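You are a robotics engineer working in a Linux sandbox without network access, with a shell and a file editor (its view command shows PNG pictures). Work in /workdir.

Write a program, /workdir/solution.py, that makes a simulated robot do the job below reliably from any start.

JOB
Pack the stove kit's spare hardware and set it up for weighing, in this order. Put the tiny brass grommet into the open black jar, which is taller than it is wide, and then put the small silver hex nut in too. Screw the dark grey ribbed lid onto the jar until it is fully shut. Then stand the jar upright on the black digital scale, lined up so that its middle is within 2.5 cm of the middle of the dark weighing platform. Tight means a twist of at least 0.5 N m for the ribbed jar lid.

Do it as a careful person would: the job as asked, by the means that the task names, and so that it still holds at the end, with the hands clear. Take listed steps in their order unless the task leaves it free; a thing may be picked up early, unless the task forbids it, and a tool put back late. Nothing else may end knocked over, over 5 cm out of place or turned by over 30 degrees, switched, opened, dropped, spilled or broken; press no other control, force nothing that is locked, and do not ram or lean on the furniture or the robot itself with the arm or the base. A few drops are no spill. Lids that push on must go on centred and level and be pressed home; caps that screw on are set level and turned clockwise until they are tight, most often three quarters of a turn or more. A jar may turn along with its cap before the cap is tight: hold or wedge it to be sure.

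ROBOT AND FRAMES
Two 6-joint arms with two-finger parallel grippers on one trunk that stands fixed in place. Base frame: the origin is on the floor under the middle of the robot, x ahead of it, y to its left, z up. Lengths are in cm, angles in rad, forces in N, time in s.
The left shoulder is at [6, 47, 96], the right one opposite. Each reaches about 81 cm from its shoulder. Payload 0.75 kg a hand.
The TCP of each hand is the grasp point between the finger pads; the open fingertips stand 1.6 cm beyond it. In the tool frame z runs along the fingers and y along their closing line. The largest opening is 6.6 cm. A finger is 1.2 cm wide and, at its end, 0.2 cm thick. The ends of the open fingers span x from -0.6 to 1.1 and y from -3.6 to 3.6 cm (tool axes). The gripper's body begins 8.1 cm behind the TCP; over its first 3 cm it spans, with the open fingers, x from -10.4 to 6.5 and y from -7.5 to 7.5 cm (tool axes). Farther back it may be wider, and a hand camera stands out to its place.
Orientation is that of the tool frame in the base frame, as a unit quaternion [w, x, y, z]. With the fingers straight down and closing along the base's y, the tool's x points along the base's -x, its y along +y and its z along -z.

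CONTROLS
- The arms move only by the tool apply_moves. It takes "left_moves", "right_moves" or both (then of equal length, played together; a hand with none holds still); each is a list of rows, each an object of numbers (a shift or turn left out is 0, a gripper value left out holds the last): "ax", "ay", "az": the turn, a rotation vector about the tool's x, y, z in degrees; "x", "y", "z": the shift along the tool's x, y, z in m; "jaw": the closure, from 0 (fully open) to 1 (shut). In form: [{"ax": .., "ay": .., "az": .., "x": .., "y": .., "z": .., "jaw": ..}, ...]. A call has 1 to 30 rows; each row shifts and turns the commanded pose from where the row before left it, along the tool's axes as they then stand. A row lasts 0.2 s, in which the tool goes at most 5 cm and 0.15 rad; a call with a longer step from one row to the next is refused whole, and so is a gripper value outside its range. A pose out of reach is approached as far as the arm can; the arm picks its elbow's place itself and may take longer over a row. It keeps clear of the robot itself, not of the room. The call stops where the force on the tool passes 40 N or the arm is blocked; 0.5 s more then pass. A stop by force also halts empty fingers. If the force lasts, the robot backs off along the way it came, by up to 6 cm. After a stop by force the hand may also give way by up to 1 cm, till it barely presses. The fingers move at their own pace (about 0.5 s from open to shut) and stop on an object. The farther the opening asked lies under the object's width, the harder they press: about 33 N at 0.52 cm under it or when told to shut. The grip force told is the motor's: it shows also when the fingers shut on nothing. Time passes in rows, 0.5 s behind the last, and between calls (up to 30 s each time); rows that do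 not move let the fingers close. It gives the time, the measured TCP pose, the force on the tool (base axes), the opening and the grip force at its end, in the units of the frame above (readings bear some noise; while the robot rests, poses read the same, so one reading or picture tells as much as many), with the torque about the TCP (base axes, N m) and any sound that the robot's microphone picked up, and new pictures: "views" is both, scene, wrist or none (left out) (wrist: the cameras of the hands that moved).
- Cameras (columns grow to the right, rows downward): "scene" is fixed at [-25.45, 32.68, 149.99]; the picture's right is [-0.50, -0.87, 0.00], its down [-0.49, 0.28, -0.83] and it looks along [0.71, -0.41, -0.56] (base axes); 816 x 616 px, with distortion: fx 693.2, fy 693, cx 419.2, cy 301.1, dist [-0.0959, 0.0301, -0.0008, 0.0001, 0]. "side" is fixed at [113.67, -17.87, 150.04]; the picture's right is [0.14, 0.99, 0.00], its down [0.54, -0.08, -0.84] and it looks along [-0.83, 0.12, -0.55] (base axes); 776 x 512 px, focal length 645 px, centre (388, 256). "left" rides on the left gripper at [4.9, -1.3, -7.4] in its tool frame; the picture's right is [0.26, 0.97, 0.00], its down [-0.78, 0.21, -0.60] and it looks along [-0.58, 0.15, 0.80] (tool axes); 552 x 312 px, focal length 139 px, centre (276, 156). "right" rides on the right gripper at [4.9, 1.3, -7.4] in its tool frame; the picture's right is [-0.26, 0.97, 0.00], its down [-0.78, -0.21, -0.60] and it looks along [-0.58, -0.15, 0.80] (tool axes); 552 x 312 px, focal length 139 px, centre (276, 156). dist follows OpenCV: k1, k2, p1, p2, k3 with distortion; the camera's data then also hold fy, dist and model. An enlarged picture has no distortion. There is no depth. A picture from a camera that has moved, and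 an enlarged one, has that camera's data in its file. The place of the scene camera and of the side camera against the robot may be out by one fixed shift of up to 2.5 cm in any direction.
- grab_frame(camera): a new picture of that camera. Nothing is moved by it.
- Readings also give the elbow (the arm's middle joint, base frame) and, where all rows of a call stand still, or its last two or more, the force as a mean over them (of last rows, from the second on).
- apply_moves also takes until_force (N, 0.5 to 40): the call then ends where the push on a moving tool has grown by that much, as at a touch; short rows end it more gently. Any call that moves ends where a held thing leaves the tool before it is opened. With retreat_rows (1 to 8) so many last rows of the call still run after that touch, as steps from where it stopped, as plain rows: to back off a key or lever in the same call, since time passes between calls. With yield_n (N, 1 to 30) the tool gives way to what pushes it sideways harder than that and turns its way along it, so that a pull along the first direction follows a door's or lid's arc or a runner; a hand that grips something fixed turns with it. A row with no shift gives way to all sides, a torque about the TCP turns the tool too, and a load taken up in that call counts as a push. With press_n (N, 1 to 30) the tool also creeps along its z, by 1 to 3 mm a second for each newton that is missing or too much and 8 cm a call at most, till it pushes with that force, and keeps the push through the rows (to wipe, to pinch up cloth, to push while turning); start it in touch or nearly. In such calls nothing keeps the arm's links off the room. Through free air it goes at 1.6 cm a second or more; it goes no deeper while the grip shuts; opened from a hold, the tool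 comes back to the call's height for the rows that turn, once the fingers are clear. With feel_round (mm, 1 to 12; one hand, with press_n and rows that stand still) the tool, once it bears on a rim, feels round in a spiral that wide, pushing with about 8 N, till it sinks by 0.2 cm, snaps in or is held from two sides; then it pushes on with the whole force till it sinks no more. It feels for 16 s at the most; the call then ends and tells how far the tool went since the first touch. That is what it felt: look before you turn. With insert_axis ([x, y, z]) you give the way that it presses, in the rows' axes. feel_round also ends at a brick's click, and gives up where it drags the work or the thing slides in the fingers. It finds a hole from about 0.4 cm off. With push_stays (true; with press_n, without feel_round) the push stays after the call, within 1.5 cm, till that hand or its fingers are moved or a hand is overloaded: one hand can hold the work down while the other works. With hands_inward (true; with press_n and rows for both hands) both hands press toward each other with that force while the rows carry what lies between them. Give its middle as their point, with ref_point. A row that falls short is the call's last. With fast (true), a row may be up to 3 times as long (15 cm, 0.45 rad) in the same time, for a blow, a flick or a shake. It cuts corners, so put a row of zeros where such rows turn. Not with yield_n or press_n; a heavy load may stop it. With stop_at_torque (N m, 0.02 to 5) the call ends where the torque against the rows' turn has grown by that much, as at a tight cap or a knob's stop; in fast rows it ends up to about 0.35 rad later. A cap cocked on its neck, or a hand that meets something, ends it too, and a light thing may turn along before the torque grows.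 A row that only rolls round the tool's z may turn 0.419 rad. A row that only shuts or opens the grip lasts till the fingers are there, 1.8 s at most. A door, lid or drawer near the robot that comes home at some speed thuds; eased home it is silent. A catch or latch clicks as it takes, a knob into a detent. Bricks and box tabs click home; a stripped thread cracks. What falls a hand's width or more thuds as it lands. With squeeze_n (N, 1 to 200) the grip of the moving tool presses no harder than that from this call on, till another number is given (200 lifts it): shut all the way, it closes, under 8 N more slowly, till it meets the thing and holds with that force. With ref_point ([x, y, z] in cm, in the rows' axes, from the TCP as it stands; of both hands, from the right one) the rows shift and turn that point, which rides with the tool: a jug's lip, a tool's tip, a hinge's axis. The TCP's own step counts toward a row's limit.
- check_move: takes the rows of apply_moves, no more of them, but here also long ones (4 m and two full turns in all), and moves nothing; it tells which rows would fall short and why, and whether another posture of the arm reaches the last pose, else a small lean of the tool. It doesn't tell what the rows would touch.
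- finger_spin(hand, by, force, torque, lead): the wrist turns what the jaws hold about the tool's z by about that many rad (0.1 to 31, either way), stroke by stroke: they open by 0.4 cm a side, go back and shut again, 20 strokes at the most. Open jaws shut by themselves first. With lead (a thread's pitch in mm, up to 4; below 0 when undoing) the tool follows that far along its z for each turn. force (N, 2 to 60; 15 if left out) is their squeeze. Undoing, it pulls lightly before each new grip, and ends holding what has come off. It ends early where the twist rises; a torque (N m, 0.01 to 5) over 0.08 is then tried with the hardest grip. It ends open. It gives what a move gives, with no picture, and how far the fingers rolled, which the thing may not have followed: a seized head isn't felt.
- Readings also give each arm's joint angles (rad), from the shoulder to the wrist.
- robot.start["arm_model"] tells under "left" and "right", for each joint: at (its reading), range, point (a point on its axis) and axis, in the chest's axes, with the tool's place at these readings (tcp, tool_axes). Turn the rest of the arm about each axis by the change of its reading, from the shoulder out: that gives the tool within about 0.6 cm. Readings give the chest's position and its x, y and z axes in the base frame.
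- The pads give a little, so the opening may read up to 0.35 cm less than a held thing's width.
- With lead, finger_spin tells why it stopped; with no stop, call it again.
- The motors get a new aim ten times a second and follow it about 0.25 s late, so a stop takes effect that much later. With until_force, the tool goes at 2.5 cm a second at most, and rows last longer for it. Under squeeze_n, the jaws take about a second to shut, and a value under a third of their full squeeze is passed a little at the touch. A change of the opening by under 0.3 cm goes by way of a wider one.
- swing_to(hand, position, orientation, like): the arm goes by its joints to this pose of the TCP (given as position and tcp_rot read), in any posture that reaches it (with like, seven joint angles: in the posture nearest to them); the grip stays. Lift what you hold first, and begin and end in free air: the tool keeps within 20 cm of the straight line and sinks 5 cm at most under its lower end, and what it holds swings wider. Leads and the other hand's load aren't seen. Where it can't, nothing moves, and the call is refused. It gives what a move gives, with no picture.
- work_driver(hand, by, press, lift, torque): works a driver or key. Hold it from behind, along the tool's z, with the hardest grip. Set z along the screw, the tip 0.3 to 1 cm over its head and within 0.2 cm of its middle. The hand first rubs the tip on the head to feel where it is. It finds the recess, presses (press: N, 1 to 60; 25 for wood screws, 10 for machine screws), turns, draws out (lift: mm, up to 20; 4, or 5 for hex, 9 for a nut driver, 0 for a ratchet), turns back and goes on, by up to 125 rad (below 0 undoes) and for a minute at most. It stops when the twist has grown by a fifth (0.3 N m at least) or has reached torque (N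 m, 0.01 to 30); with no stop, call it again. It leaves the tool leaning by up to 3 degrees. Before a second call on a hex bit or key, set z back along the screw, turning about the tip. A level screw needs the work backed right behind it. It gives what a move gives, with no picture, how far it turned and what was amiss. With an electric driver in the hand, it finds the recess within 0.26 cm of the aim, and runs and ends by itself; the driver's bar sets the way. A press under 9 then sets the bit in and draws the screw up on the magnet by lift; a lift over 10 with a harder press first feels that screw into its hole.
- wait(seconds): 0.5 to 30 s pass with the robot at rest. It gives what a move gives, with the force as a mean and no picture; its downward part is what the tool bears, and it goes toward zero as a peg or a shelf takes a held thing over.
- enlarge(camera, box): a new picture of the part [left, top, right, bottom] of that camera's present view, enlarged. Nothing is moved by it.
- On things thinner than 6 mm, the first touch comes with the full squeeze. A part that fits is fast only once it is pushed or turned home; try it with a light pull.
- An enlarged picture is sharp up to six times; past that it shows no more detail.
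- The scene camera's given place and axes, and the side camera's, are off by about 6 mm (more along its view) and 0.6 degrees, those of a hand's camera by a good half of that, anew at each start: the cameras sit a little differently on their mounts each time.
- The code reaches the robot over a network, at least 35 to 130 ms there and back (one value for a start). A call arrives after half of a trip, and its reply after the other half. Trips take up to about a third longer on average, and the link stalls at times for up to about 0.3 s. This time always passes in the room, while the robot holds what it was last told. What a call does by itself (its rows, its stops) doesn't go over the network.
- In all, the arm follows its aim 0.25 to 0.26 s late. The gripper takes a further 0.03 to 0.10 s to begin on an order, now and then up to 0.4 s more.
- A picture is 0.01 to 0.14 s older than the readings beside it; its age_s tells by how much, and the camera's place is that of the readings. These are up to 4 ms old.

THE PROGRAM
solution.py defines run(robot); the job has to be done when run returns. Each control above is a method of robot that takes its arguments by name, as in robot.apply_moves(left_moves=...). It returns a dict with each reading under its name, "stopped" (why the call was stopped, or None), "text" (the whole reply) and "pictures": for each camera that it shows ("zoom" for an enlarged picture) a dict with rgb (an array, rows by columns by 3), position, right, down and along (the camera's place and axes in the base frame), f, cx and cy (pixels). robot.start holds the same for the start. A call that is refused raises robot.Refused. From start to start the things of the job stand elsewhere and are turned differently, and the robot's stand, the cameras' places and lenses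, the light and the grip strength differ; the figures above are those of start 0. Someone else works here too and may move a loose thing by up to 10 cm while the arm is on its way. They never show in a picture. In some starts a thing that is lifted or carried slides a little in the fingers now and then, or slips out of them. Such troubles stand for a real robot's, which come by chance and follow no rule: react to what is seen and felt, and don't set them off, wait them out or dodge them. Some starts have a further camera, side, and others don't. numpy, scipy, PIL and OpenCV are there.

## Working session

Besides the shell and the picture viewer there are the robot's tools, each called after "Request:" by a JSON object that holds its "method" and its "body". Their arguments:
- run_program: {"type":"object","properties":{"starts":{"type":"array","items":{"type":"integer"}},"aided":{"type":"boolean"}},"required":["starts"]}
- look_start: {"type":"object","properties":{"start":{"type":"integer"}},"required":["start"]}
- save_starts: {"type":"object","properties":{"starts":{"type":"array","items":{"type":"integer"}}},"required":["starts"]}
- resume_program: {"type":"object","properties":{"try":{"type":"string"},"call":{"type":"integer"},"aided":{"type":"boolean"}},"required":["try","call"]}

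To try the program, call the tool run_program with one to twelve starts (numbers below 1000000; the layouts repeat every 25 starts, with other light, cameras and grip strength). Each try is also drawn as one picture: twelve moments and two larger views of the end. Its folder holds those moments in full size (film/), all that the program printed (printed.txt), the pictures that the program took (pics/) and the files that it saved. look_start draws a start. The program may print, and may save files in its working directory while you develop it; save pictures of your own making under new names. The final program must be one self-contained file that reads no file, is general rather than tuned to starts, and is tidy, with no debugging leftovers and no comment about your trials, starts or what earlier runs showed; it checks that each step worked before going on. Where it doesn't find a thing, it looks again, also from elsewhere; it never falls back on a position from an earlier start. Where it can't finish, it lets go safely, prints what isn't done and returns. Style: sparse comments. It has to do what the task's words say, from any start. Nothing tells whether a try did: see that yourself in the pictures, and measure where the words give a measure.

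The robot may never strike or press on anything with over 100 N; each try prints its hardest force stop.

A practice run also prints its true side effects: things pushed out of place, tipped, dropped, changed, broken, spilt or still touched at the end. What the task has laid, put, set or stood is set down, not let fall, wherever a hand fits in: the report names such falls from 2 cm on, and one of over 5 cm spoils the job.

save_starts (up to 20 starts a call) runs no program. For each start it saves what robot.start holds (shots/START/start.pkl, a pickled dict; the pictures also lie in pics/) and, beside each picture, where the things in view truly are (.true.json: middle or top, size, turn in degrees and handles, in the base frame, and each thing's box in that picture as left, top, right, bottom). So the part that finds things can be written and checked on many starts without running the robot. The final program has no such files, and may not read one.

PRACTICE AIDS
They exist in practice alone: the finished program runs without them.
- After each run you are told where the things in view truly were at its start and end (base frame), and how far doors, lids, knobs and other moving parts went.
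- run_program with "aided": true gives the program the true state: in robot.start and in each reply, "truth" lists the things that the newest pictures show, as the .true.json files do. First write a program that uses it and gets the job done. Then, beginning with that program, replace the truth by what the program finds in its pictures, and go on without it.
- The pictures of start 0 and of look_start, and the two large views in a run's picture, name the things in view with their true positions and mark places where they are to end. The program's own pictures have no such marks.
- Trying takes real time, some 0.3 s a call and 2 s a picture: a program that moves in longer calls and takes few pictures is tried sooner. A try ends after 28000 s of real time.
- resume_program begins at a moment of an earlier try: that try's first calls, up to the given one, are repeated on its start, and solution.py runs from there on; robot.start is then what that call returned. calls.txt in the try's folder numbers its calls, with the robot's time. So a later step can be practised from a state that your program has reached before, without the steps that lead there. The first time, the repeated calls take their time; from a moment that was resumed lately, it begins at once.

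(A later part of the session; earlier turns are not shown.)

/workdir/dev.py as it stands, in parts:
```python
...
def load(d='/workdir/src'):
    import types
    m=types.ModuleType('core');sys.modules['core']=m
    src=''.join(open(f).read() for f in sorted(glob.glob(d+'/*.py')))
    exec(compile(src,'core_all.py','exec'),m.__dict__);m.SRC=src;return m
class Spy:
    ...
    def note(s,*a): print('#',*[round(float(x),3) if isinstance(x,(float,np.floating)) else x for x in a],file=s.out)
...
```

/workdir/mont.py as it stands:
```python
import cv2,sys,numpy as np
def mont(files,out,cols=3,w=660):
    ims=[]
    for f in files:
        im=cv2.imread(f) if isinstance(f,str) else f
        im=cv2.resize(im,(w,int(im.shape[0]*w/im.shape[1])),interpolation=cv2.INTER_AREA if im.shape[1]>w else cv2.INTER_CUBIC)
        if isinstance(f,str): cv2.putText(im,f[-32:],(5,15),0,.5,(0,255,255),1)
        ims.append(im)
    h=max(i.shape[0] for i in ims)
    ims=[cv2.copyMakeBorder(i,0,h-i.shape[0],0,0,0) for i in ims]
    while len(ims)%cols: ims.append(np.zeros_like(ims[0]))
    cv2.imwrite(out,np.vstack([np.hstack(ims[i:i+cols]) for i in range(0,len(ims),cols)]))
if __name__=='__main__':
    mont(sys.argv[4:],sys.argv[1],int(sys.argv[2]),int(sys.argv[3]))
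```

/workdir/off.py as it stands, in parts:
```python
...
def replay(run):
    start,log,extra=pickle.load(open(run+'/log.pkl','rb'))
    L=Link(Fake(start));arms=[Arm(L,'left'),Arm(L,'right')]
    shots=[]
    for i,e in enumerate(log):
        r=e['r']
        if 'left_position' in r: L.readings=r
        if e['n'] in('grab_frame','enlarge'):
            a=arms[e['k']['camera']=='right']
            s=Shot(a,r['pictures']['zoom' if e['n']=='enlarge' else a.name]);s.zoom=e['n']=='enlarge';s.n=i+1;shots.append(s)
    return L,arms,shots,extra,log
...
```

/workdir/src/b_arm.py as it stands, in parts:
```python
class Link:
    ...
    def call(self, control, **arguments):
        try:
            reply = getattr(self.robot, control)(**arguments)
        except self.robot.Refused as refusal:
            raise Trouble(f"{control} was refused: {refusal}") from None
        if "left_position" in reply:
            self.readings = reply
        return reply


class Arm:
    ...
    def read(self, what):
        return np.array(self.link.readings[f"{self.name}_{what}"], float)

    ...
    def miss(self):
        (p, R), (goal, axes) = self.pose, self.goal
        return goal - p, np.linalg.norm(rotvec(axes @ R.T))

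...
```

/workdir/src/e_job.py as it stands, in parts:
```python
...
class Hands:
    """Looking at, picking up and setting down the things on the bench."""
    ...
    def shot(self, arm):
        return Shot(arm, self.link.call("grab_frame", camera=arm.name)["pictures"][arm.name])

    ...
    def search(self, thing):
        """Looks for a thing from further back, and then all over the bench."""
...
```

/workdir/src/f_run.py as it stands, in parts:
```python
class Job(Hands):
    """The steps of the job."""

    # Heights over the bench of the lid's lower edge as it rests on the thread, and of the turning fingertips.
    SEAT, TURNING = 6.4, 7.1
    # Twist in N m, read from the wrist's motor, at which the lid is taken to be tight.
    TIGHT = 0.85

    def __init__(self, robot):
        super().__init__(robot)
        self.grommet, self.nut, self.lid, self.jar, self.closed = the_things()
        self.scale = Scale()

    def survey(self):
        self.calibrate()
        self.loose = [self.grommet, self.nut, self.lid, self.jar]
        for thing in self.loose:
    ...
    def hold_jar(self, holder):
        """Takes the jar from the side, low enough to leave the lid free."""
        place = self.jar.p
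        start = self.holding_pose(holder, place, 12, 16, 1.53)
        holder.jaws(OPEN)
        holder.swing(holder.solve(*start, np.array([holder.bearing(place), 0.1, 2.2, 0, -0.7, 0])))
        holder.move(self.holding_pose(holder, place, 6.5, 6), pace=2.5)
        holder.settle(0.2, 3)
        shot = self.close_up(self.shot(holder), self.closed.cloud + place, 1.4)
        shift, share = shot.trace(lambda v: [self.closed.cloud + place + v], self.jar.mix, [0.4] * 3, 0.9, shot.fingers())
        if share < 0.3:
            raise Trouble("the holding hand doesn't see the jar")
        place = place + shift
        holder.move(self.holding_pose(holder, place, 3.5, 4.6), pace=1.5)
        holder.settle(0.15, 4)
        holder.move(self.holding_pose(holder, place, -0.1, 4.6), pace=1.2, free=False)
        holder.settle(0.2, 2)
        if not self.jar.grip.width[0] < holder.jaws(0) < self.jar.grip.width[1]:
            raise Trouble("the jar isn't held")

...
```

Request:
{"method": "run_program", "body": {"starts": [22,5], "aided": true}}

```text
start 22: the program ran to its end; ended at 251 s after 166 calls; force stops 0; side effects: rivet jar is still touched; picture: runs/013_start22/film.png
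truly, at the start (base frame, cm): brass grommet middle [43.2, 27.0, 86.4], turned 43.0 degrees; black parts jar middle [32.0, 17.9, 89.8], turned 21.0 degrees; nut middle [26.0, 13.6, 86.4], turned -9.0 degrees; scale platform top [62.2, 14.0, 87.8], turned -90.0 degrees; shallow black cup middle [52.8, 31.6, 87.1], turned -90.0 degrees; aluminium pot middle [61.1, 31.3, 89.1], turned -90.0 degrees; scale power button middle [54.2, 18.3, 87.6], slid to -0.0 (shut 0.0, open 0.2); aluminium heat sheet middle [59.4, 38.0, 86.1], turned -90.0 degrees; small mesh pot stand middle [63.9, 41.8, 88.0], turned -62.0 degrees; scale tare button middle [54.2, 9.7, 87.6], slid to -0.0 (shut 0.0, open 0.2); black digital scale middle [60.0, 14.0, 86.9], turned -90.0 degrees; sponge middle [54.0, -31.5, 87.6]; ribbed jar lid middle [43.0, 3.0, 86.8], turned -90.0 degrees; thermometer probe middle [75.6, 27.2, 98.1], turned -90.0 degrees; clear water bottle middle [75.2, 27.9, 95.8], turned -90.0 degrees; braided probe lead middle [76.3, 26.2, 93.7]
truly, at the end (base frame, cm): brass grommet middle [24.8, 37.0, 103.1], turned 27.0 degrees; black parts jar middle [26.3, 36.0, 106.1], turned 38.0 degrees; nut middle [26.0, 36.2, 103.1], turned 172.0 degrees; scale platform top [62.2, 14.0, 87.8], turned -90.0 degrees; shallow black cup middle [52.8, 31.5, 87.1], turned -90.0 degrees; sponge middle [54.0, -31.5, 87.6]; teaspoon middle [50.5, -15.0, 86.7], turned -87.0 degrees; scale power button middle [54.2, 18.3, 87.6], slid to -0.0 (shut 0.0, open 0.2); aluminium heat sheet middle [59.4, 37.9, 86.1], turned -90.0 degrees; aluminium pot middle [61.1, 31.3, 89.1], turned -90.0 degrees; ribbed jar lid middle [43.0, 3.0, 86.8], turned -90.0 degrees; small mesh pot stand middle [63.9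, 41.8, 88.0], turned -62.0 degrees; scale tare button middle [54.2, 9.7, 87.6], slid to -0.0 (shut 0.0, open 0.2)
truly, parts that move: scale power button slides from 0 (shut) to 2 (open) mm: -0 at the start, -0 to -0 on the way, -0 at the end; scale tare button slides from 0 (shut) to 2 (open) mm: -0 at the start, -0 to -0 on the way, -0 at the end; thermometer power button slides from 0 (shut) to 2 (open) mm: -0 at the start, -0 to -0 on the way, -0 at the end; thermometer unit button slides from 0 (shut) to 2 (open) mm: -0 at the start, -0 to -0 on the way, -0 at the end
Trouble: the left arm was stopped on its way.
Trouble: the jar wasn't found.
Not done: putting the nut into the jar; setting the lid on; screwing the lid tight; standing the jar on the scale.

start 5: the program ran to its end; ended at 475 s after 311 calls; force stops 0; side effects: none; picture: runs/013_start5/film.png
truly, at the start (base frame, cm): brass grommet middle [31.3, 22.3, 86.4], turned -20.0 degrees; black parts jar middle [39.1, 15.5, 89.8], turned 169.0 degrees; nut middle [35.7, 4.6, 86.4], turned -164.0 degrees; scale platform top [62.2, 14.0, 87.8], turned -90.0 degrees; ribbed jar lid middle [43.0, 3.0, 86.8], turned -90.0 degrees; teaspoon middle [50.5, -15.0, 86.7], turned -87.0 degrees; scale power button middle [54.2, 18.3, 87.6], slid to -0.0 (shut 0.0, open 0.2); scale tare button middle [54.2, 9.7, 87.6], slid to -0.0 (shut 0.0, open 0.2); shallow black cup middle [52.8, 31.6, 87.1], turned -90.0 degrees; enamel mug middle [60.0, -12.0, 90.0], turned -120.0 degrees; black digital scale middle [60.0, 14.0, 86.9], turned -90.0 degrees; aluminium pot middle [61.1, 31.3, 89.1], turned -90.0 degrees; white bottle cap middle [64.0, 0.5, 86.7], turned -90.0 degrees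; sponge middle [54.0, -31.5, 87.6]; aluminium heat sheet middle [59.4, 38.0, 86.1], turned -90.0 degrees
truly, at the end (base frame, cm): brass grommet middle [40.4, 14.1, 86.8], turned -33.0 degrees; black parts jar middle [39.8, 15.4, 89.8], turned 158.0 degrees; nut middle [39.9, 16.2, 87.2], turned -154.0 degrees; scale platform top [62.2, 14.0, 87.8], turned -90.0 degrees; ribbed jar lid middle [39.8, 15.4, 93.1], turned 3.0 degrees; shallow black cup middle [52.8, 31.6, 87.1], turned -90.0 degrees; sponge middle [54.0, -31.5, 87.6]; teaspoon middle [50.5, -15.0, 86.7], turned -87.0 degrees; scale power button middle [54.2, 18.3, 87.6], slid to -0.0 (shut 0.0, open 0.2); aluminium heat sheet middle [59.4, 38.0, 86.1], turned -90.0 degrees; aluminium pot middle [61.1, 31.3, 89.1], turned -90.0 degrees; small mesh pot stand middle [63.9, 41.8, 88.0], turned -62.0 degrees; scale tare button middle [54.2, 9.7, 87.6], slid to -0.0 (shut 0.0, open 0.2)
truly, parts that move: scale power button slides from 0 (shut) to 2 (open) mm: -0 at the start, -0 to -0 on the way, -0 at the end; scale tare button slides from 0 (shut) to 2 (open) mm: -0 at the start, -0 to -0 on the way, -0 at the end; thermometer power button slides from 0 (shut) to 2 (open) mm: -0 at the start, -0 to -0 on the way, -0 at the end; thermometer unit button slides from 0 (shut) to 2 (open) mm: -0 at the start, -0 to -0 on the way, -0 at the end
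Trouble: the nut wasn't gripped well.
Trouble: the scale isn't where it was.
Trouble: the scale isn't where it was.
Trouble: the scale isn't where it was.
Trouble: the scale isn't where it was.
Trouble: the scale isn't where it was.
Not done: standing the jar on the scale.
```

```bash
cd /workdir && sed -n '/put_in grommet/,/search/p' runs/013_start22/out.txt | cut -c1-200 | grep -v "^[0-9]* truth" | tail -75
```

```text
# cand lid [60.2 -5.8] 0.16 [27.6 -6. ] 0.09
# cand jar [31.6 18. ] 0.87 [22.6 -3.8] 0.31
# trace 75 [-0.04  -0.026] 1.0
76 133.7 apply l 7  [32.26, 16.98, 96.01] F [3.8, -4.2, -1.2] M -0.04 w 1.22 12.6
#   miss [-0.21  0.05  0.03] 0.004 h 9.971 q5 1.227
77 135.1 apply l 4  [32.11, 17.15, 96.18] F [0.6, -0.6, -2.2] M 0.01 w 1.22 13.1
78 136.5 apply l 4  [32.1, 17.1, 96.18] F [2.0, -1.3, 0.2] M 0.01 w 1.22 13.1
79 137.9 apply l 4  [32.09, 17.06, 96.11] F [2.0, -2.7, 0.1] M -0.02 w 1.22 13.1
80 139.2 apply l 4  [32.07, 17.07, 96.11] F [-4.1, 5.6, -3.7] M -0.01 w 1.22 13.2
81 140.6 apply l 4  [32.07, 17.02, 96.03] F [3.3, -2.9, 1.6] M 0.03 w 1.22 12.9
#   settled True [-0.07  0.01 -0.  ] 0.006
82 142.6 apply l 7  [32.04, 16.94, 93.44] F [5.4, -5.1, 2.3] M 0.01 w 1.22 12.2
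#   miss [0.01 0.1  0.01] 0.003 h 7.386 q5 1.15
83 144.5 apply l 2  [32.05, 16.93, 93.43] F [4.6, -6.0, 1.3] M -0.02 w 1.53 0.0
84 146.7 apply l 8  [32.02, 17.05, 97.33] F [-0.3, 1.2, -3.4] M 0.0 w 1.72 0.2
#   miss [-0.02  0.02  0.06] 0.002 h 11.337 q5 1.272
# >> over_jar left 14
85 148.1 apply l 4  [31.99, 17.08, 98.87] F [-3.1, 4.0, -6.2] M 0.02 w 1.72 0.1
#   miss [ 0.06 -0.01  0.1 ] 0.002 h 12.895 q5 1.323
86 149.9 apply l 6  [34.76, 13.78, 101.67] F [-3.3, 5.1, -5.0] M 0.02 w 1.72 0.1
#   miss [ 0.09  0.01 -0.02] 0.004 h 15.621 q5 1.463
# cand lid [44.2  5. ] 0.26 [67.8 47. ] 0.23
# cand jar [31.4 18. ] 0.87 [22.6  8.8] 0.31
# trace 88 [ 0.073 -0.059] 1.0
# cand lid [44.2  5. ] 0.26 [67.8 47. ] 0.24
# cand jar [31.4 18. ] 0.87 [22.6  8.8] 0.31
# cand grommet [21.6  2.8] 0.06 [21.8 12. ] 0.02
# CHECKPOINT 2 call 89 time 149.9
# >> put_in nut
# >> bring jar 
# >> bring nut 
# >> pick left nut
90 151.6 apply l 2  [34.75, 13.75, 101.7] F [-2.8, 5.5, -4.5] M -0.05 w 6.58 0.1
91 155.4 apply l 16  [25.94, 13.0, 97.19] F [-3.4, 4.8, -2.7] M -0.02 w 6.58 0.0
#   miss [ 0.14  0.02 -0.08] 0.004 h 11.184 q5 1.26
# cand lid [67.6 46.6] 0.18 [46.2 22. ] 0.07
# cand jar [31.2 17.8] 0.78 [20.4 10.8] 0.38
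# cand nut [25.6 13.6] 0.67 [46.8 20. ] 0.14
# trace 93 [-0.047  0.053] 1.0
94 157.0 apply l 2  [25.95, 12.99, 97.21] F [-3.2, 3.7, -4.0] M -0.02 w 3.23 0.1
95 159.2 apply l 8  [25.94, 13.01, 89.12] F [-3.2, 6.9, -2.7] M -0.05 w 3.23 0.0
#   miss [0.02 0.04 0.01] 0.007 h 3.085 q5 1.012
#   settled True [0.02 0.04 0.01] 0.007
96 160.8 apply l 5  [25.98, 12.97, 87.6] F [4.1, -7.7, 7.5] M 0.0 w 3.12 0.1
#   miss [-0.02  0.11 -0.01] 0.004 h 1.561 q5 0.967
97 161.9 apply l 2  [26.0, 12.93, 87.61] F [0.7, -2.4, 2.2] M -0.01 w 1.71 33.2
98 163.5 apply l 5  [25.94, 13.04, 88.56] F [0.3, -0.5, -2.6] M 0.04 w 1.71 32.7
#   miss [0.03 0.03 0.22] 0.005 h 2.529 q5 1.0
# >> over_jar left 11
99 165.3 apply l 6  [25.98, 13.12, 98.82] F [0.0, 0.7, -1.2] M 0.01 w 1.71 33.1
#   miss [ 0.11 -0.04  0.19] 0.004 h 12.814 q5 1.318
100 169.1 apply l 16  [34.77, 13.72, 98.54] F [-3.0, 4.9, -4.1] M 0.01 w 1.71 32.9
#   miss [-0.01 -0.    0.1 ] 0.004 h 12.498 q5 1.368
# cand lid [44.   4.8] 0.35 [39.2 11.2] 0.21
# cand jar [31.4 18. ] 0.87 [22.6 -4.4] 0.32
# trace 102 [ 0.081 -0.034] 1.0
103 171.4 apply l 7  [31.95, 17.07, 95.82] F [0.6, -1.1, -2.1] M -0.01 w 1.71 32.5
#   miss [0.05 0.02 0.19] 0.005 h 9.81 q5 1.229
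104 172.8 apply l 4  [32.03, 17.06, 96.06] F [-2.7, 1.8, -3.8] M -0.03 w 1.71 33.0
#   settled True [-0.01  0.02 -0.04] 0.004
105 174.8 apply l 7  [32.06, 17.05, 93.5] F [-0.2, 0.1, -0.9] M 0.01 w 1.71 32.7
#   miss [-0.13 -0.02 -0.06] 0.003 h 7.459 q5 1.148
106 175.8 apply l 2  [32.07, 17.04, 93.53] F [0.1, -1.0, 1.7] M 0.03 w 2.02 0.0
107 178.0 apply l 8  [32.01, 17.14, 97.33] F [-0.2, 2.7, -4.8] M -0.03 w 2.12 0.0
#   miss [-0.   -0.1   0.08] 0.002 h 11.318 q5 1.271
# >> over_jar left 14
108 179.4 apply l 4  [32.07, 17.07, 98.83] F [4.2, -4.0, -0.2] M 0.02 w 2.11 0.0
#   miss [-0.07 -0.03  0.16] 0.002 h 12.837 q5 1.319
109 181.2 apply l 6  [34.84, 13.73, 101.59] F [0.0, -1.8, -1.5] M 0.01 w 2.11 0.1
#   miss [-0.05  0.01  0.02] 0.002 h 15.577 q5 1.461
# cand lid [57.8 -7. ] 0.18 [67.8 46.6] 0.11
# cand jar [40. 10.] 0.73 [35.2 14. ] 0.62
# trace 111 [ 0.275 -0.076] 0.312
# trace 112 [-0.19   0.258] 0.165
# >> search jar
```

```bash
cd /workdir && sed -n '/put_in nut/,/recover/p' runs/013_start5/out.txt | cut -c1-200 | head -40;  sed -n '/set_lid/,/scale False/p' runs/013_start5/out.txt | cut -c1-200 | grep -v "^[0-9]* [0-9.]* apply.*M -\?0.[01]"
```

```text
# >> put_in nut
# >> bring jar 
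# >> bring nut 
# >> pick left nut
71 125.3 apply l 2  [42.35, 12.7, 101.96] F [1.5, -1.8, 2.6] M 0.02 w 6.58 0.2
72 127.5 apply l 8  [36.19, 4.75, 97.94] F [-6.2, 9.4, -3.0] M -0.03 w 6.58 0.1
#   miss [-0.16  0.09 -0.63] 0.015 h 11.726 q5 1.588
73 truth ('mmet', [39.2, 15.4, 86.8], -18.0, 0) (' jar', [39.1, 15.5, 89.8], 169.0, 0) ('nut', [35.7, 4.6, 86.4], -164.0, 0) (' lid', [43.0, 3.0, 86.8], -90.0, 0)
# cand lid [42.8  2.6] 0.87 [57.6 -8.6] 0.24
# cand jar [39.  14.8] 0.76 [23.8 -4.2] 0.26
# cand nut [35.6  4.4] 0.63 [49.4 -9.4] 0.40
# trace 74 [ 0.141 -0.093] 1.0
75 129.0 apply l 2  [36.19, 4.74, 97.93] F [-6.3, 8.2, -3.8] M 0.0 w 3.17 0.1
76 131.2 apply l 8  [36.03, 4.77, 89.01] F [4.9, -7.2, 1.1] M 0.03 w 3.17 0.1
#   miss [-0.05 -0.14  0.41] 0.008 h 2.686 q5 1.349
77 132.7 apply l 4  [36.04, 4.81, 89.02] F [-3.2, 3.5, -3.5] M -0.01 w 3.17 0.0
78 134.1 apply l 4  [36.13, 4.67, 89.24] F [11.2, -14.6, 2.0] M 0.03 w 3.17 0.1
#   settled True [-0.1  -0.    0.13] 0.003
79 135.7 apply l 5  [36.12, 4.68, 87.97] F [-2.4, 2.0, -2.0] M 0.03 w 3.17 0.0
#   miss [-0.05 -0.01 -0.12] 0.002 h 1.667 q5 1.316
80 136.8 apply l 2  [36.13, 4.68, 87.98] F [-1.0, 2.3, -2.9] M 0.0 w 0.02 20.3
# PRINT Trouble: the nut wasn't gripped well.
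# >> recover
# >> put_in nut
# >> bring jar 
# >> bring nut 
# >> pick left nut
83 141.2 apply l 2  [35.96, 4.79, 99.24] F [3.0, -3.3, 1.0] M 0.03 w 6.58 0.1
84 142.8 apply l 5  [36.07, 4.68, 97.32] F [12.6, -16.0, 5.9] M 0.01 w 6.58 0.1
#   miss [-0.12  0.03  0.01] 0.007 h 11.094 q5 1.59
85 truth ('mmet', [39.2, 15.4, 86.8], -18.0, 0) (' jar', [39.1, 15.5, 89.8], 169.0, 0) ('nut', [31.4, 12.8, 86.4], -156.0, 0) (' lid', [43.0, 3.0, 86.8], -90.0, 0)
# cand lid [42.8  2.8] 0.87 [57.8 -8.2] 0.24
# cand jar [39.  14.8] 0.75 [24.  -4.4] 0.23
# cand nut [49.4 -9.8] 0.32 [ 50.6 -19.8] 0.28
# >> search nut
86 144.5 apply l 4  [36.01, 4.79, 99.38] F [2.7, -3.8, 1.1] M 0.05 w 6.58 0.0
#   miss [-0.02 -0.04 -0.07] 0.006 h 13.072 q5 1.665
87 146.6 apply l 7  [32.26, 10.07, 104.98] F [1.5, -2.6, -1.5] M -0.02 w 6.58 0.1
#   miss [-0.08 -0.19  0.19] 0.004 h 18.808 q5 1.677
88 truth ('mmet', [39.2, 15.4, 86.8], -18.0, 0) (' jar', [39.1, 15.5, 89.8], 169.0, 0) ('nut', [31.4, 12.8, 86.4], -156.0, 0) (' lid', [43.0, 3.0, 86.8], -90.0, 0)
# >> set_lid
# >> bring jar 
# >> bring lid 
# >> pick left lid
#   miss [-0.02 -0.15 -0.03] 0.003 h 11.193 q5 1.44
114 truth ('mmet', [40.4, 14.7, 86.8], -22.0, 0) (' jar', [39.1, 15.5, 89.8], 170.0, 0) ('nut', [39.5, 16.7, 87.2], -144.0, 90) (' lid', [43.0, 3.0, 86.8], -90.0, 0)
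# cand jar [48.6  8.8] 0.16 [47.6 13. ] 0.06
# cand lid [42.8  2.6] 0.87 [57.6 -8.4] 0.26
# trace 115 [0.182 0.12 ] 0.988
#   miss [ 0.03  0.1  -0.03] 0.005 h 4.09 q5 1.435
#   settled True [ 0.03  0.1  -0.03] 0.005
#   miss [0.03 0.17 0.15] 0.003 h 2.115 q5 1.389
#   settled False [ 0.04  0.03 -0.01] 0.001
#   miss [ 0.02  0.06 -0.22] 0.003 h 3.68 q5 1.428
# >> over_jar left 12 0.000
#   miss [ 0.15 -0.04 -0.09] 0.004 h 13.086 q5 1.499
#   miss [ 0.11 -0.01 -0.27] 0.008 h 13.871 q5 1.607
126 truth ('mmet', [40.4, 14.7, 86.8], -22.0, 0) (' jar', [39.1, 15.5, 89.8], 170.0, 0) ('nut', [39.5, 16.7, 87.2], -144.0, 90) (' lid', [42.3, 12.5, 98.5], -84.0, 4)
# cand jar [39.2 15.2] 0.86 [52.4 11.2] 0.15
# trace 127 [0.038 0.047] 0.953
128 truth ('mmet', [40.4, 14.7, 86.8], -22.0, 0) (' jar', [39.1, 15.5, 89.8], 170.0, 0) ('nut', [39.5, 16.7, 87.2], -144.0, 90) (' lid', [42.3, 12.5, 98.5], -84.0, 4)
# trace 129 [ 0.015  0.024  0.151 -0.007] 0.855
#   miss [-0.15  0.12  0.33] 0.006 h 10.122 q5 1.306
#   settled True [-0.01 -0.02 -0.05] 0.003
#   miss [ 0.01 -0.09 -0.34] 0.004 h 9.09 q5 1.258
# >> lid_tilt left R(yaw -0.76 tilt 0.07)
#   miss [ 0.22 -0.15  0.12] 0.009 h 11.531 q5 1.344
135 truth ('mmet', [40.4, 14.7, 86.8], -22.0, 0) (' jar', [39.1, 15.5, 89.8], 170.0, 0) ('nut', [39.5, 16.7, 87.2], -144.0, 90) (' lid', [39.1, 15.5, 93.4], -84.0, 0)
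# trace 136 [-0.176  0.07   0.122  0.007 -0.07 ] 0.867
# CHECKPOINT 4 call 136 time 205.3
# >> tighten
#   miss [ 0.17 -0.2  -0.  ] 0.006 h 11.604 q5 1.435
# >> hold_jar right
139 214.3 swing r 0  [31.38, 4.26, 103.17] F [3.2, 2.7, 7.8] M 0.05 w 6.6 0.0
#   miss [ 0.94 -0.23  1.22] 0.027 h 5.558 q5 -0.419
#   settled False [ 0.2  -0.08  0.15] 0.01
144 truth ('mmet', [40.4, 14.7, 86.8], -22.0, 0) (' jar', [39.1, 15.5, 89.8], 170.0, 0) ('nut', [39.5, 16.7, 87.2], -144.0, 90) (' lid', [39.1, 15.5, 93.4], -84.0, 0)
# trace 145 [-0.04  -0.131  0.35 ] 0.67
#   miss [ 0.25 -0.07  0.11] 0.013 h 5.616 q5 -0.368
#   settled True [-0.14  0.05 -0.1 ] 0.008
#   miss [-0.15  0.15 -0.1 ] 0.011 h 5.828 q5 -0.279
#   settled True [-0.05  0.02  0.01] 0.006
# >> lid_tilt left R(yaw 1.08 tilt 0.00)
#   miss [ 0.06 -0.09 -0.36] 0.007 h 11.963 q5 1.438
154 truth ('mmet', [40.4, 14.7, 86.8], -22.0, 0) (' jar', [39.1, 15.5, 89.8], 170.0, 0) ('nut', [39.5, 16.6, 87.2], -144.0, 90) (' lid', [39.1, 15.5, 93.4], -84.0, 0)
# trace 155 [ 0.087 -0.162  0.16   0.009 -0.049] 0.915
# >> turn_lid left 1.081
#   miss [-0.12 -0.   -0.3 ] 0.011 h 8.999 q5 1.347
#   settled True [ 0.05 -0.04 -0.11] 0.006
#   miss [-0.08  0.03 -0.32] 0.005 h 8.721 q5 1.347
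#   miss [-0.06  0.01 -0.36] 0.008 h 8.755 q5 1.346
#   miss [-0.08  0.04 -0.36] 0.008 h 8.756 q5 1.344
#   miss [-0.06  0.01 -0.36] 0.007 h 8.755 q5 1.346
#   miss [-0.05  0.01 -0.36] 0.009 h 8.755 q5 1.346
#   miss [-0.   -0.04 -0.3 ] 0.009 h 8.696 q5 1.347
#   miss [-0.11  0.   -0.06] 0.002 h 8.762 q5 1.351
#   settled True [-0.11  0.   -0.06] 0.002
#   miss [-0.13  0.01 -0.28] 0.006 h 8.675 q5 1.346
#   miss [-0.06  0.07 -0.28] 0.008 h 8.675 q5 1.346
#   miss [-0.09  0.04 -0.28] 0.006 h 8.675 q5 1.346
#   miss [-0.11  0.06 -0.26] 0.009 h 8.663 q5 1.342
#   miss [-0.08  0.04 -0.26] 0.006 h 8.663 q5 1.344
#   miss [-0.07  0.03 -0.2 ] 0.006 h 8.605 q5 1.342
#   miss [-0.01 -0.04 -0.06] 0.003 h 8.762 q5 1.356
#   settled True [-0.01 -0.04 -0.06] 0.003
#   miss [-0.14 -0.04 -0.32] 0.006 h 8.721 q5 1.347
#   miss [-0.16 -0.02 -0.32] 0.008 h 8.721 q5 1.346
#   miss [-0.14 -0.04 -0.3 ] 0.013 h 8.697 q5 1.342
#   miss [-0.11 -0.07 -0.3 ] 0.006 h 8.697 q5 1.344
#   miss [-0.14 -0.04 -0.3 ] 0.011 h 8.697 q5 1.342
#   miss [-0.14 -0.04 -0.3 ] 0.01 h 8.697 q5 1.342
#   miss [ 0.06 -0.04  0.1 ] 0.006 h 8.604 q5 1.349
#   settled True [ 0.06 -0.04  0.1 ] 0.006
#   miss [-0.15 -0.08 -0.15] 0.007 h 8.546 q5 1.34
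#   miss [-0.15 -0.08 -0.15] 0.008 h 8.546 q5 1.34
#   miss [-0.13 -0.1  -0.12] 0.007 h 8.517 q5 1.34
189 292.0 apply l 5  [39.12, 15.8, 94.73] F [6.9, -6.2, 6.0] M 0.38 w 5.4 25.8
#   miss [-0.12 -0.06 -0.12] 0.03 h 8.517 q5 1.339
190 293.6 apply l 5  [39.11, 15.79, 94.73] F [0.1, -1.6, 0.7] M 0.79 w 5.4 26.0
#   miss [-0.11 -0.08 -0.12] 0.053 h 8.517 q5 1.34
191 295.2 apply l 5  [39.3, 16.01, 94.75] F [-0.5, 2.0, 0.0] M 0.7 w 5.4 25.8
#   miss [-0.34 -0.29 -0.12] 0.048 h 8.517 q5 1.339
192 296.6 apply l 4  [39.17, 16.04, 94.77] F [-2.7, 5.4, 0.3] M -0.27 w 5.4 25.4
#   miss [-0.17 -0.3  -0.04] 0.022 h 8.638 q5 1.347
#   miss [ 0.01 -0.12  0.22] 0.005 h 11.376 q5 1.436
# >> leave_jar right [ 0.52 -0.43  1.86 -0.    1.68  0.  ]
#   miss [ 0.04 -0.09  0.08] 0.013 h 6.651 q5 -0.387
#   miss [-0.05  0.14  0.05] 0.012 h 16.32 q5 -0.698
198 308.1 swing r 0  [26.51, -35.2, 109.59] F [0.8, 2.3, -9.5] M -0.03 w 6.63 0.1
# >> lid_tilt left R(yaw 1.08 tilt 0.00)
#   miss [-0.03 -0.14  0.01] 0.004 h 11.587 q5 1.44
200 truth ('mmet', [40.3, 14.7, 86.8], -31.0, 0) (' jar', [39.3, 15.7, 89.8], 161.0, 0) ('nut', [39.7, 16.8, 87.2], -152.0, 90) (' lid', [39.3, 15.7, 93.1], 5.0, 0)
# trace 201 [ 0.235  0.237 -0.213  0.01  -0.002] 0.997
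# CHECKPOINT 5 call 201 time 310.3
# >> weigh
# >> bring closed jar 
# >> pick left closed jar 
#   miss [0.   0.06 0.15] 0.005 h 12.554 q5 0.785
204 truth ('mmet', [40.3, 14.7, 86.8], -31.0, 0) (' jar', [39.3, 15.7, 89.8], 161.0, 0) ('nut', [39.7, 16.8, 87.2], -152.0, 90) (' lid', [39.3, 15.7, 93.1], 5.0, 0)
# cand closed jar [39.2 15.6] 0.87 [50.4 14. ] 0.50
# trace 205 [ 0.12  -0.177] 0.55
#   miss [ 0.07 -0.04  0.02] 0.003 h 10.384 q5 0.712
#   settled True [ 0.07 -0.04  0.02] 0.003
#   miss [-0.02 -0.09  0.03] 0.002 h 5.781 q5 0.565
#   settled True [-0.02 -0.09  0.03] 0.002
#   miss [ 0.05 -0.11  0.53] 0.013 h 6.482 q5 0.606
# >> carry left [47.2  13.42 87.61]
#   miss [ 0.11 -0.09  0.37] 0.009 h 8.506 q5 0.763
212 truth ('mmet', [48.0, 13.0, 89.4], -27.0, 1) (' jar', [47.0, 14.0, 92.5], 165.0, 1) ('nut', [47.2, 15.0, 89.9], -148.0, 89) (' lid', [47.0, 14.0, 95.8], 9.0, 1)
# scale False [62.2  13.4  87.61] -0.002
```

```bash
cd /workdir && cat > pic.py <<'E'
"""pic.py run n n n ... : pictures of these call numbers (from log.pkl), brightened"""
import sys,pickle,cv2,numpy as np,glob,re
from mont import mont
ims=[];run=None
for a in sys.argv[1:]:
    if not a.isdigit():
        run=glob.glob('runs/'+a)[0];start,log,extra=pickle.load(open(run+'/log.pkl','rb'))
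        base=int(re.search(r'^(\d+) ',open(run+'/out.txt').read(),re.M).group(1));first=[i for i,e in enumerate(log) if 'left_position' in e['r'] or 'truth' in e['r']][0];base-=first+1;continue
    e=log[int(a)-base-1];P=e['r']['pictures'];im=list(P.values())[0]['rgb']
    im=np.clip((im/255.)**.65*255,0,255).astype(np.uint8)[...,::-1].copy();cv2.putText(im,run[5:]+' '+a,(5,15),0,.5,(0,255,255),1);ims.append(im)
mont(ims,'v/a.png',min(3,len(ims)) if len(ims)!=4 else 2,552)
E
python3 pic.py 013_start5 145 155 201 204 205 212
```

```text
(no output)
```

View /workdir/v/a.png

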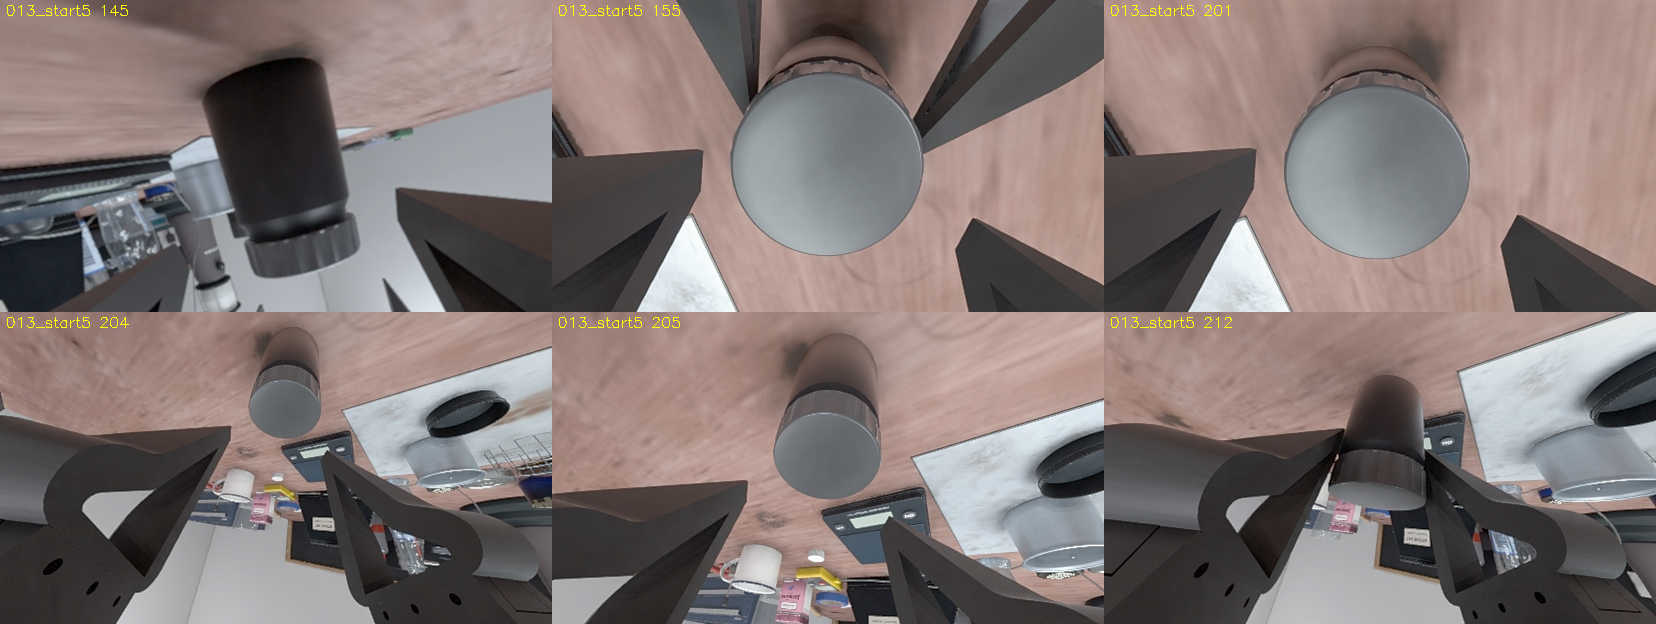

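```bash
cd /workdir && python3 - <<'E'
p='/workdir/src/f_run.py';s=open(p).read()
s=s.replace("place, -0.1, 4.6), pace=1.2","place, -self.DEEP, 4.6), pace=1.2").replace("    TIGHT = 0.85\n","    TIGHT = 0.85\n    DEEP = 0.1\n")
open(p,'w').write(s)
E
cat > solution.py <<'E'
import sys; sys.path.insert(0,'/workdir')
import dev, numpy as np
def hook(C,spy):
    J=C.Hands.__subclasses__()[0];J.DEEP=0.7;J.TIGHT=1.7
    mv=C.Arm.move;n=[0]
    def move(s,*a,**k):
        mv(s,*a,**k)
        if s.name=='left' and s.read('moment')[2]>.3:
            spy.note('TW',s.read('moment')[2],spy.job.arms[1].read('moment')[2],spy.job.arms[1].miss()[0]);spy.grab_frame(camera='left');n[0]+=1
            if n[0]>7: raise SystemError
    C.Arm.move=move
def run(robot): dev.run(robot,'/workdir/runs/013_start5/cp_4.pkl',4,hook)
E
```

```text
(no output)
```

Request:
{"method": "resume_program", "body": {"try": "013_start5", "call": 136, "aided": true}}

```text
start 5: the program ran to its end; ended at 482 s after 180 calls; force stops 0; side effects: none; picture: runs/014_start5/film.png
truly, at the start (base frame, cm): brass grommet middle [31.3, 22.3, 86.4], turned -20.0 degrees; black parts jar middle [39.1, 15.5, 89.8], turned 169.0 degrees; nut middle [35.7, 4.6, 86.4], turned -164.0 degrees; scale platform top [62.2, 14.0, 87.8], turned -90.0 degrees; ribbed jar lid middle [43.0, 3.0, 86.8], turned -90.0 degrees; teaspoon middle [50.5, -15.0, 86.7], turned -87.0 degrees; scale power button middle [54.2, 18.3, 87.6], slid to -0.0 (shut 0.0, open 0.2); scale tare button middle [54.2, 9.7, 87.6], slid to -0.0 (shut 0.0, open 0.2); shallow black cup middle [52.8, 31.6, 87.1], turned -90.0 degrees; enamel mug middle [60.0, -12.0, 90.0], turned -120.0 degrees; black digital scale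 middle [60.0, 14.0, 86.9], turned -90.0 degrees; aluminium pot middle [61.1, 31.3, 89.1], turned -90.0 degrees; white bottle cap middle [64.0, 0.5, 86.7], turned -90.0 degrees; sponge middle [54.0, -31.5, 87.6]; aluminium heat sheet middle [59.4, 38.0, 86.1], turned -90.0 degrees
truly, at the end (base frame, cm): brass grommet middle [37.5, 11.3, 86.8], turned -103.0 degrees; black parts jar middle [38.0, 12.6, 89.8], turned 89.0 degrees; nut middle [39.3, 12.3, 87.2], turned 134.0 degrees; scale platform top [62.2, 14.0, 87.8], turned -90.0 degrees; ribbed jar lid middle [38.0, 12.6, 93.1], turned -69.0 degrees; scale tare button middle [54.2, 9.7, 87.6], slid to -0.0 (shut 0.0, open 0.2); scale power button middle [54.2, 18.3, 87.6], slid to -0.0 (shut 0.0, open 0.2); black digital scale middle [60.0, 14.0, 86.9], turned -90.0 degrees; shallow black cup middle [52.8, 31.6, 87.1], turned -90.0 degrees; aluminium pot middle [61.1, 31.3, 89.1], turned -90.0 degrees; white bottle cap middle [64.0, 0.5, 86.7], turned -90.0 degrees; aluminium heat sheet middle [59.4, 38.0, 86.1], turned -90.0 degrees; enamel mug middle [60.0, -12.0, 90.0], turned -120.0 degrees; teaspoon middle [50.5, -15.0, 86.7], turned -87.0 degrees; sponge middle [54.0, -31.5, 87.6]; dark weighing dish middle [75.3, 16.9, 87.5], turned -90.0 degrees
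truly, parts that move: scale power button slides from 0 (shut) to 2 (open) mm: -0 at the start, -0 to -0 on the way, -0 at the end; scale tare button slides from 0 (shut) to 2 (open) mm: -0 at the start, -0 to -0 on the way, -0 at the end; thermometer power button slides from 0 (shut) to 2 (open) mm: -0 at the start, -0 to -0 on the way, -0 at the end; thermometer unit button slides from 0 (shut) to 2 (open) mm: -0 at the start, -0 to -0 on the way, -0 at the end
Trouble: the left arm was stopped on its way.
Trouble: the lid wasn't gripped for turning.
Trouble: the lid wasn't gripped for turning.
Traceback (most recent call last):
  File "/workdir/dev.py", line 76, in run
    try: C.run(spy)
         ~~~~~^^^^^
  File "core_all.py", line 1210, in run
    while steps and attempt(job, steps[0][1]):
                    ~~~~~~~^^^^^^^^^^^^^^^^^^
  File "/workdir/dev.py", line 71, in att
    ok=attempt(job,step)
  File "core_all.py", line 1187, in attempt
    step()
    ~~~~^^
  File "/workdir/dev.py", line 51, in g
    spy.note('>>',name,*map(brief,a));return f(self,*a,**k)
                                             ~^^^^^^^^^^^^^
  File "core_all.py", line 1152, in tighten
    turned = self.turn_lid(arm, holder.bearing(self.jar.p))
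  File "/workdir/dev.py", line 51, in g
    spy.note('>>',name,*map(brief,a));return f(self,*a,**k)
                                             ~^^^^^^^^^^^^^
  File "core_all.py", line 1135, in turn_lid
    arm.move(pose(angle, self.TURNING - 0.3), pace=1, free=False)
    ~~~~~~~~^^^^^^^^^^^^^^^^^^^^^^^^^^^^^^^^^^^^^^^^^^^^^^^^^^^^^
  File "solution.py", line 10, in move
    if n[0]>7: raise SystemError
               ^^^^^^^^^^^^^^^^^
SystemError
```

```bash
cd /workdir && grep -A1 "TW" runs/014_start5/out.txt | grep -v "^--" | sed "s/('mmet[^)]*)//;s/('nut[^)]*)//" | cut -c1-200; grep "settled\|trace" runs/014_start5/out.txt
```

```text
# TW 0.54 -0.52 [-0.6   0.36  0.07]
238 truth  (' jar', [40.0, 14.9, 89.8], 167.0, 1)  (' lid', [39.9, 14.9, 93.1], 19.0, 1)
# TW 0.79 -0.67 [-0.59  0.4   0.16]
240 truth  (' jar', [39.9, 14.8, 89.8], 165.0, 1)  (' lid', [39.9, 14.8, 93.1], 9.0, 1)
# TW 1.02 -0.99 [ 0.28 -0.13  0.07]
244 truth  (' jar', [38.4, 13.9, 89.9], 131.0, 1)  (' lid', [38.3, 13.9, 93.2], -26.0, 1)
# TW 1.06 -0.9 [ 0.35 -0.16  0.07]
246 truth  (' jar', [38.2, 14.0, 89.9], 121.0, 3)  (' lid', [38.3, 14.1, 93.2], -36.0, 3)
# TW 0.48 -0.58 [-0.01  0.08  0.09]
304 truth  (' jar', [38.3, 13.0, 89.8], 117.0, 1)  (' lid', [38.3, 13.1, 93.1], -40.0, 1)
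# TW 0.48 -0.37 [0.05 0.01 0.14]
306 truth  (' jar', [37.9, 12.6, 89.8], 105.0, 1)  (' lid', [37.9, 12.7, 93.1], -52.0, 1)
# TW 0.78 -0.8 [ 0.02 -0.    0.07]
308 truth  (' jar', [38.0, 12.7, 90.0], 100.0, 5)  (' lid', [38.2, 12.9, 93.3], -58.0, 5)
# TW 0.78 -0.72 [ 0.01 -0.01  0.03]
310 truth  (' jar', [38.1, 12.8, 90.0], 89.0, 6)  (' lid', [38.3, 13.1, 93.3], -69.0, 6)
#   settled False [ 0.46 -0.23  0.02] 0.011
# trace 145 [-0.043 -0.121  0.421] 0.67
#   settled True [ 0.02 -0.04 -0.01] 0.006
#   settled True [-0.01  0.08 -0.02] 0.004
# trace 154 [ 0.057 -0.088  0.175  0.018 -0.044] 0.868
#   settled True [-0.04 -0.03 -0.18] 0.006
#   settled False [-0.51 -0.72 -0.17] 0.014
#   settled False [-0.41 -0.47 -0.41] 0.012
#   settled False [-0.47 -0.5  -0.33] 0.014
#   settled True [-0.1   0.03 -0.05] 0.002
# trace 216 [ 0.35  -0.098  0.156] 0.873
#   settled True [ 0.01 -0.02  0.17] 0.005
#   settled True [-0.06  0.05  0.15] 0.005
# trace 222 [ 0.375 -0.309  0.047  0.052  0.017] 0.843
#   settled True [0.05 0.08 0.1 ] 0.011
#   settled False [-0.4  -0.58 -0.15] 0.009
#   settled False [-0.34 -0.44 -0.36] 0.01
#   settled True [0.   0.03 0.02] 0.003
# trace 265 [-0.969 -1.38   0.14 ] 0.846
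#   settled True [-0.03 -0.08 -0.01] 0.004
#   settled True [-0.05 -0.05  0.15] 0.003
# trace 272 [-1.038 -1.415 -0.404 -0.022  0.026] 0.759
#   settled False [ 0.85  1.14 -0.98] 0.041
#   settled True [-0.08 -0.   -0.25] 0.005
# trace 290 [0.121 0.025 0.315] 0.86
#   settled True [-0.01  0.05 -0.01] 0.002
#   settled True [-0.06  0.09  0.15] 0.005
# trace 297 [ 0.028 -0.329 -0.197  0.034  0.008] 0.826
#   settled False [-0.04  0.12 -0.09] 0.009
```

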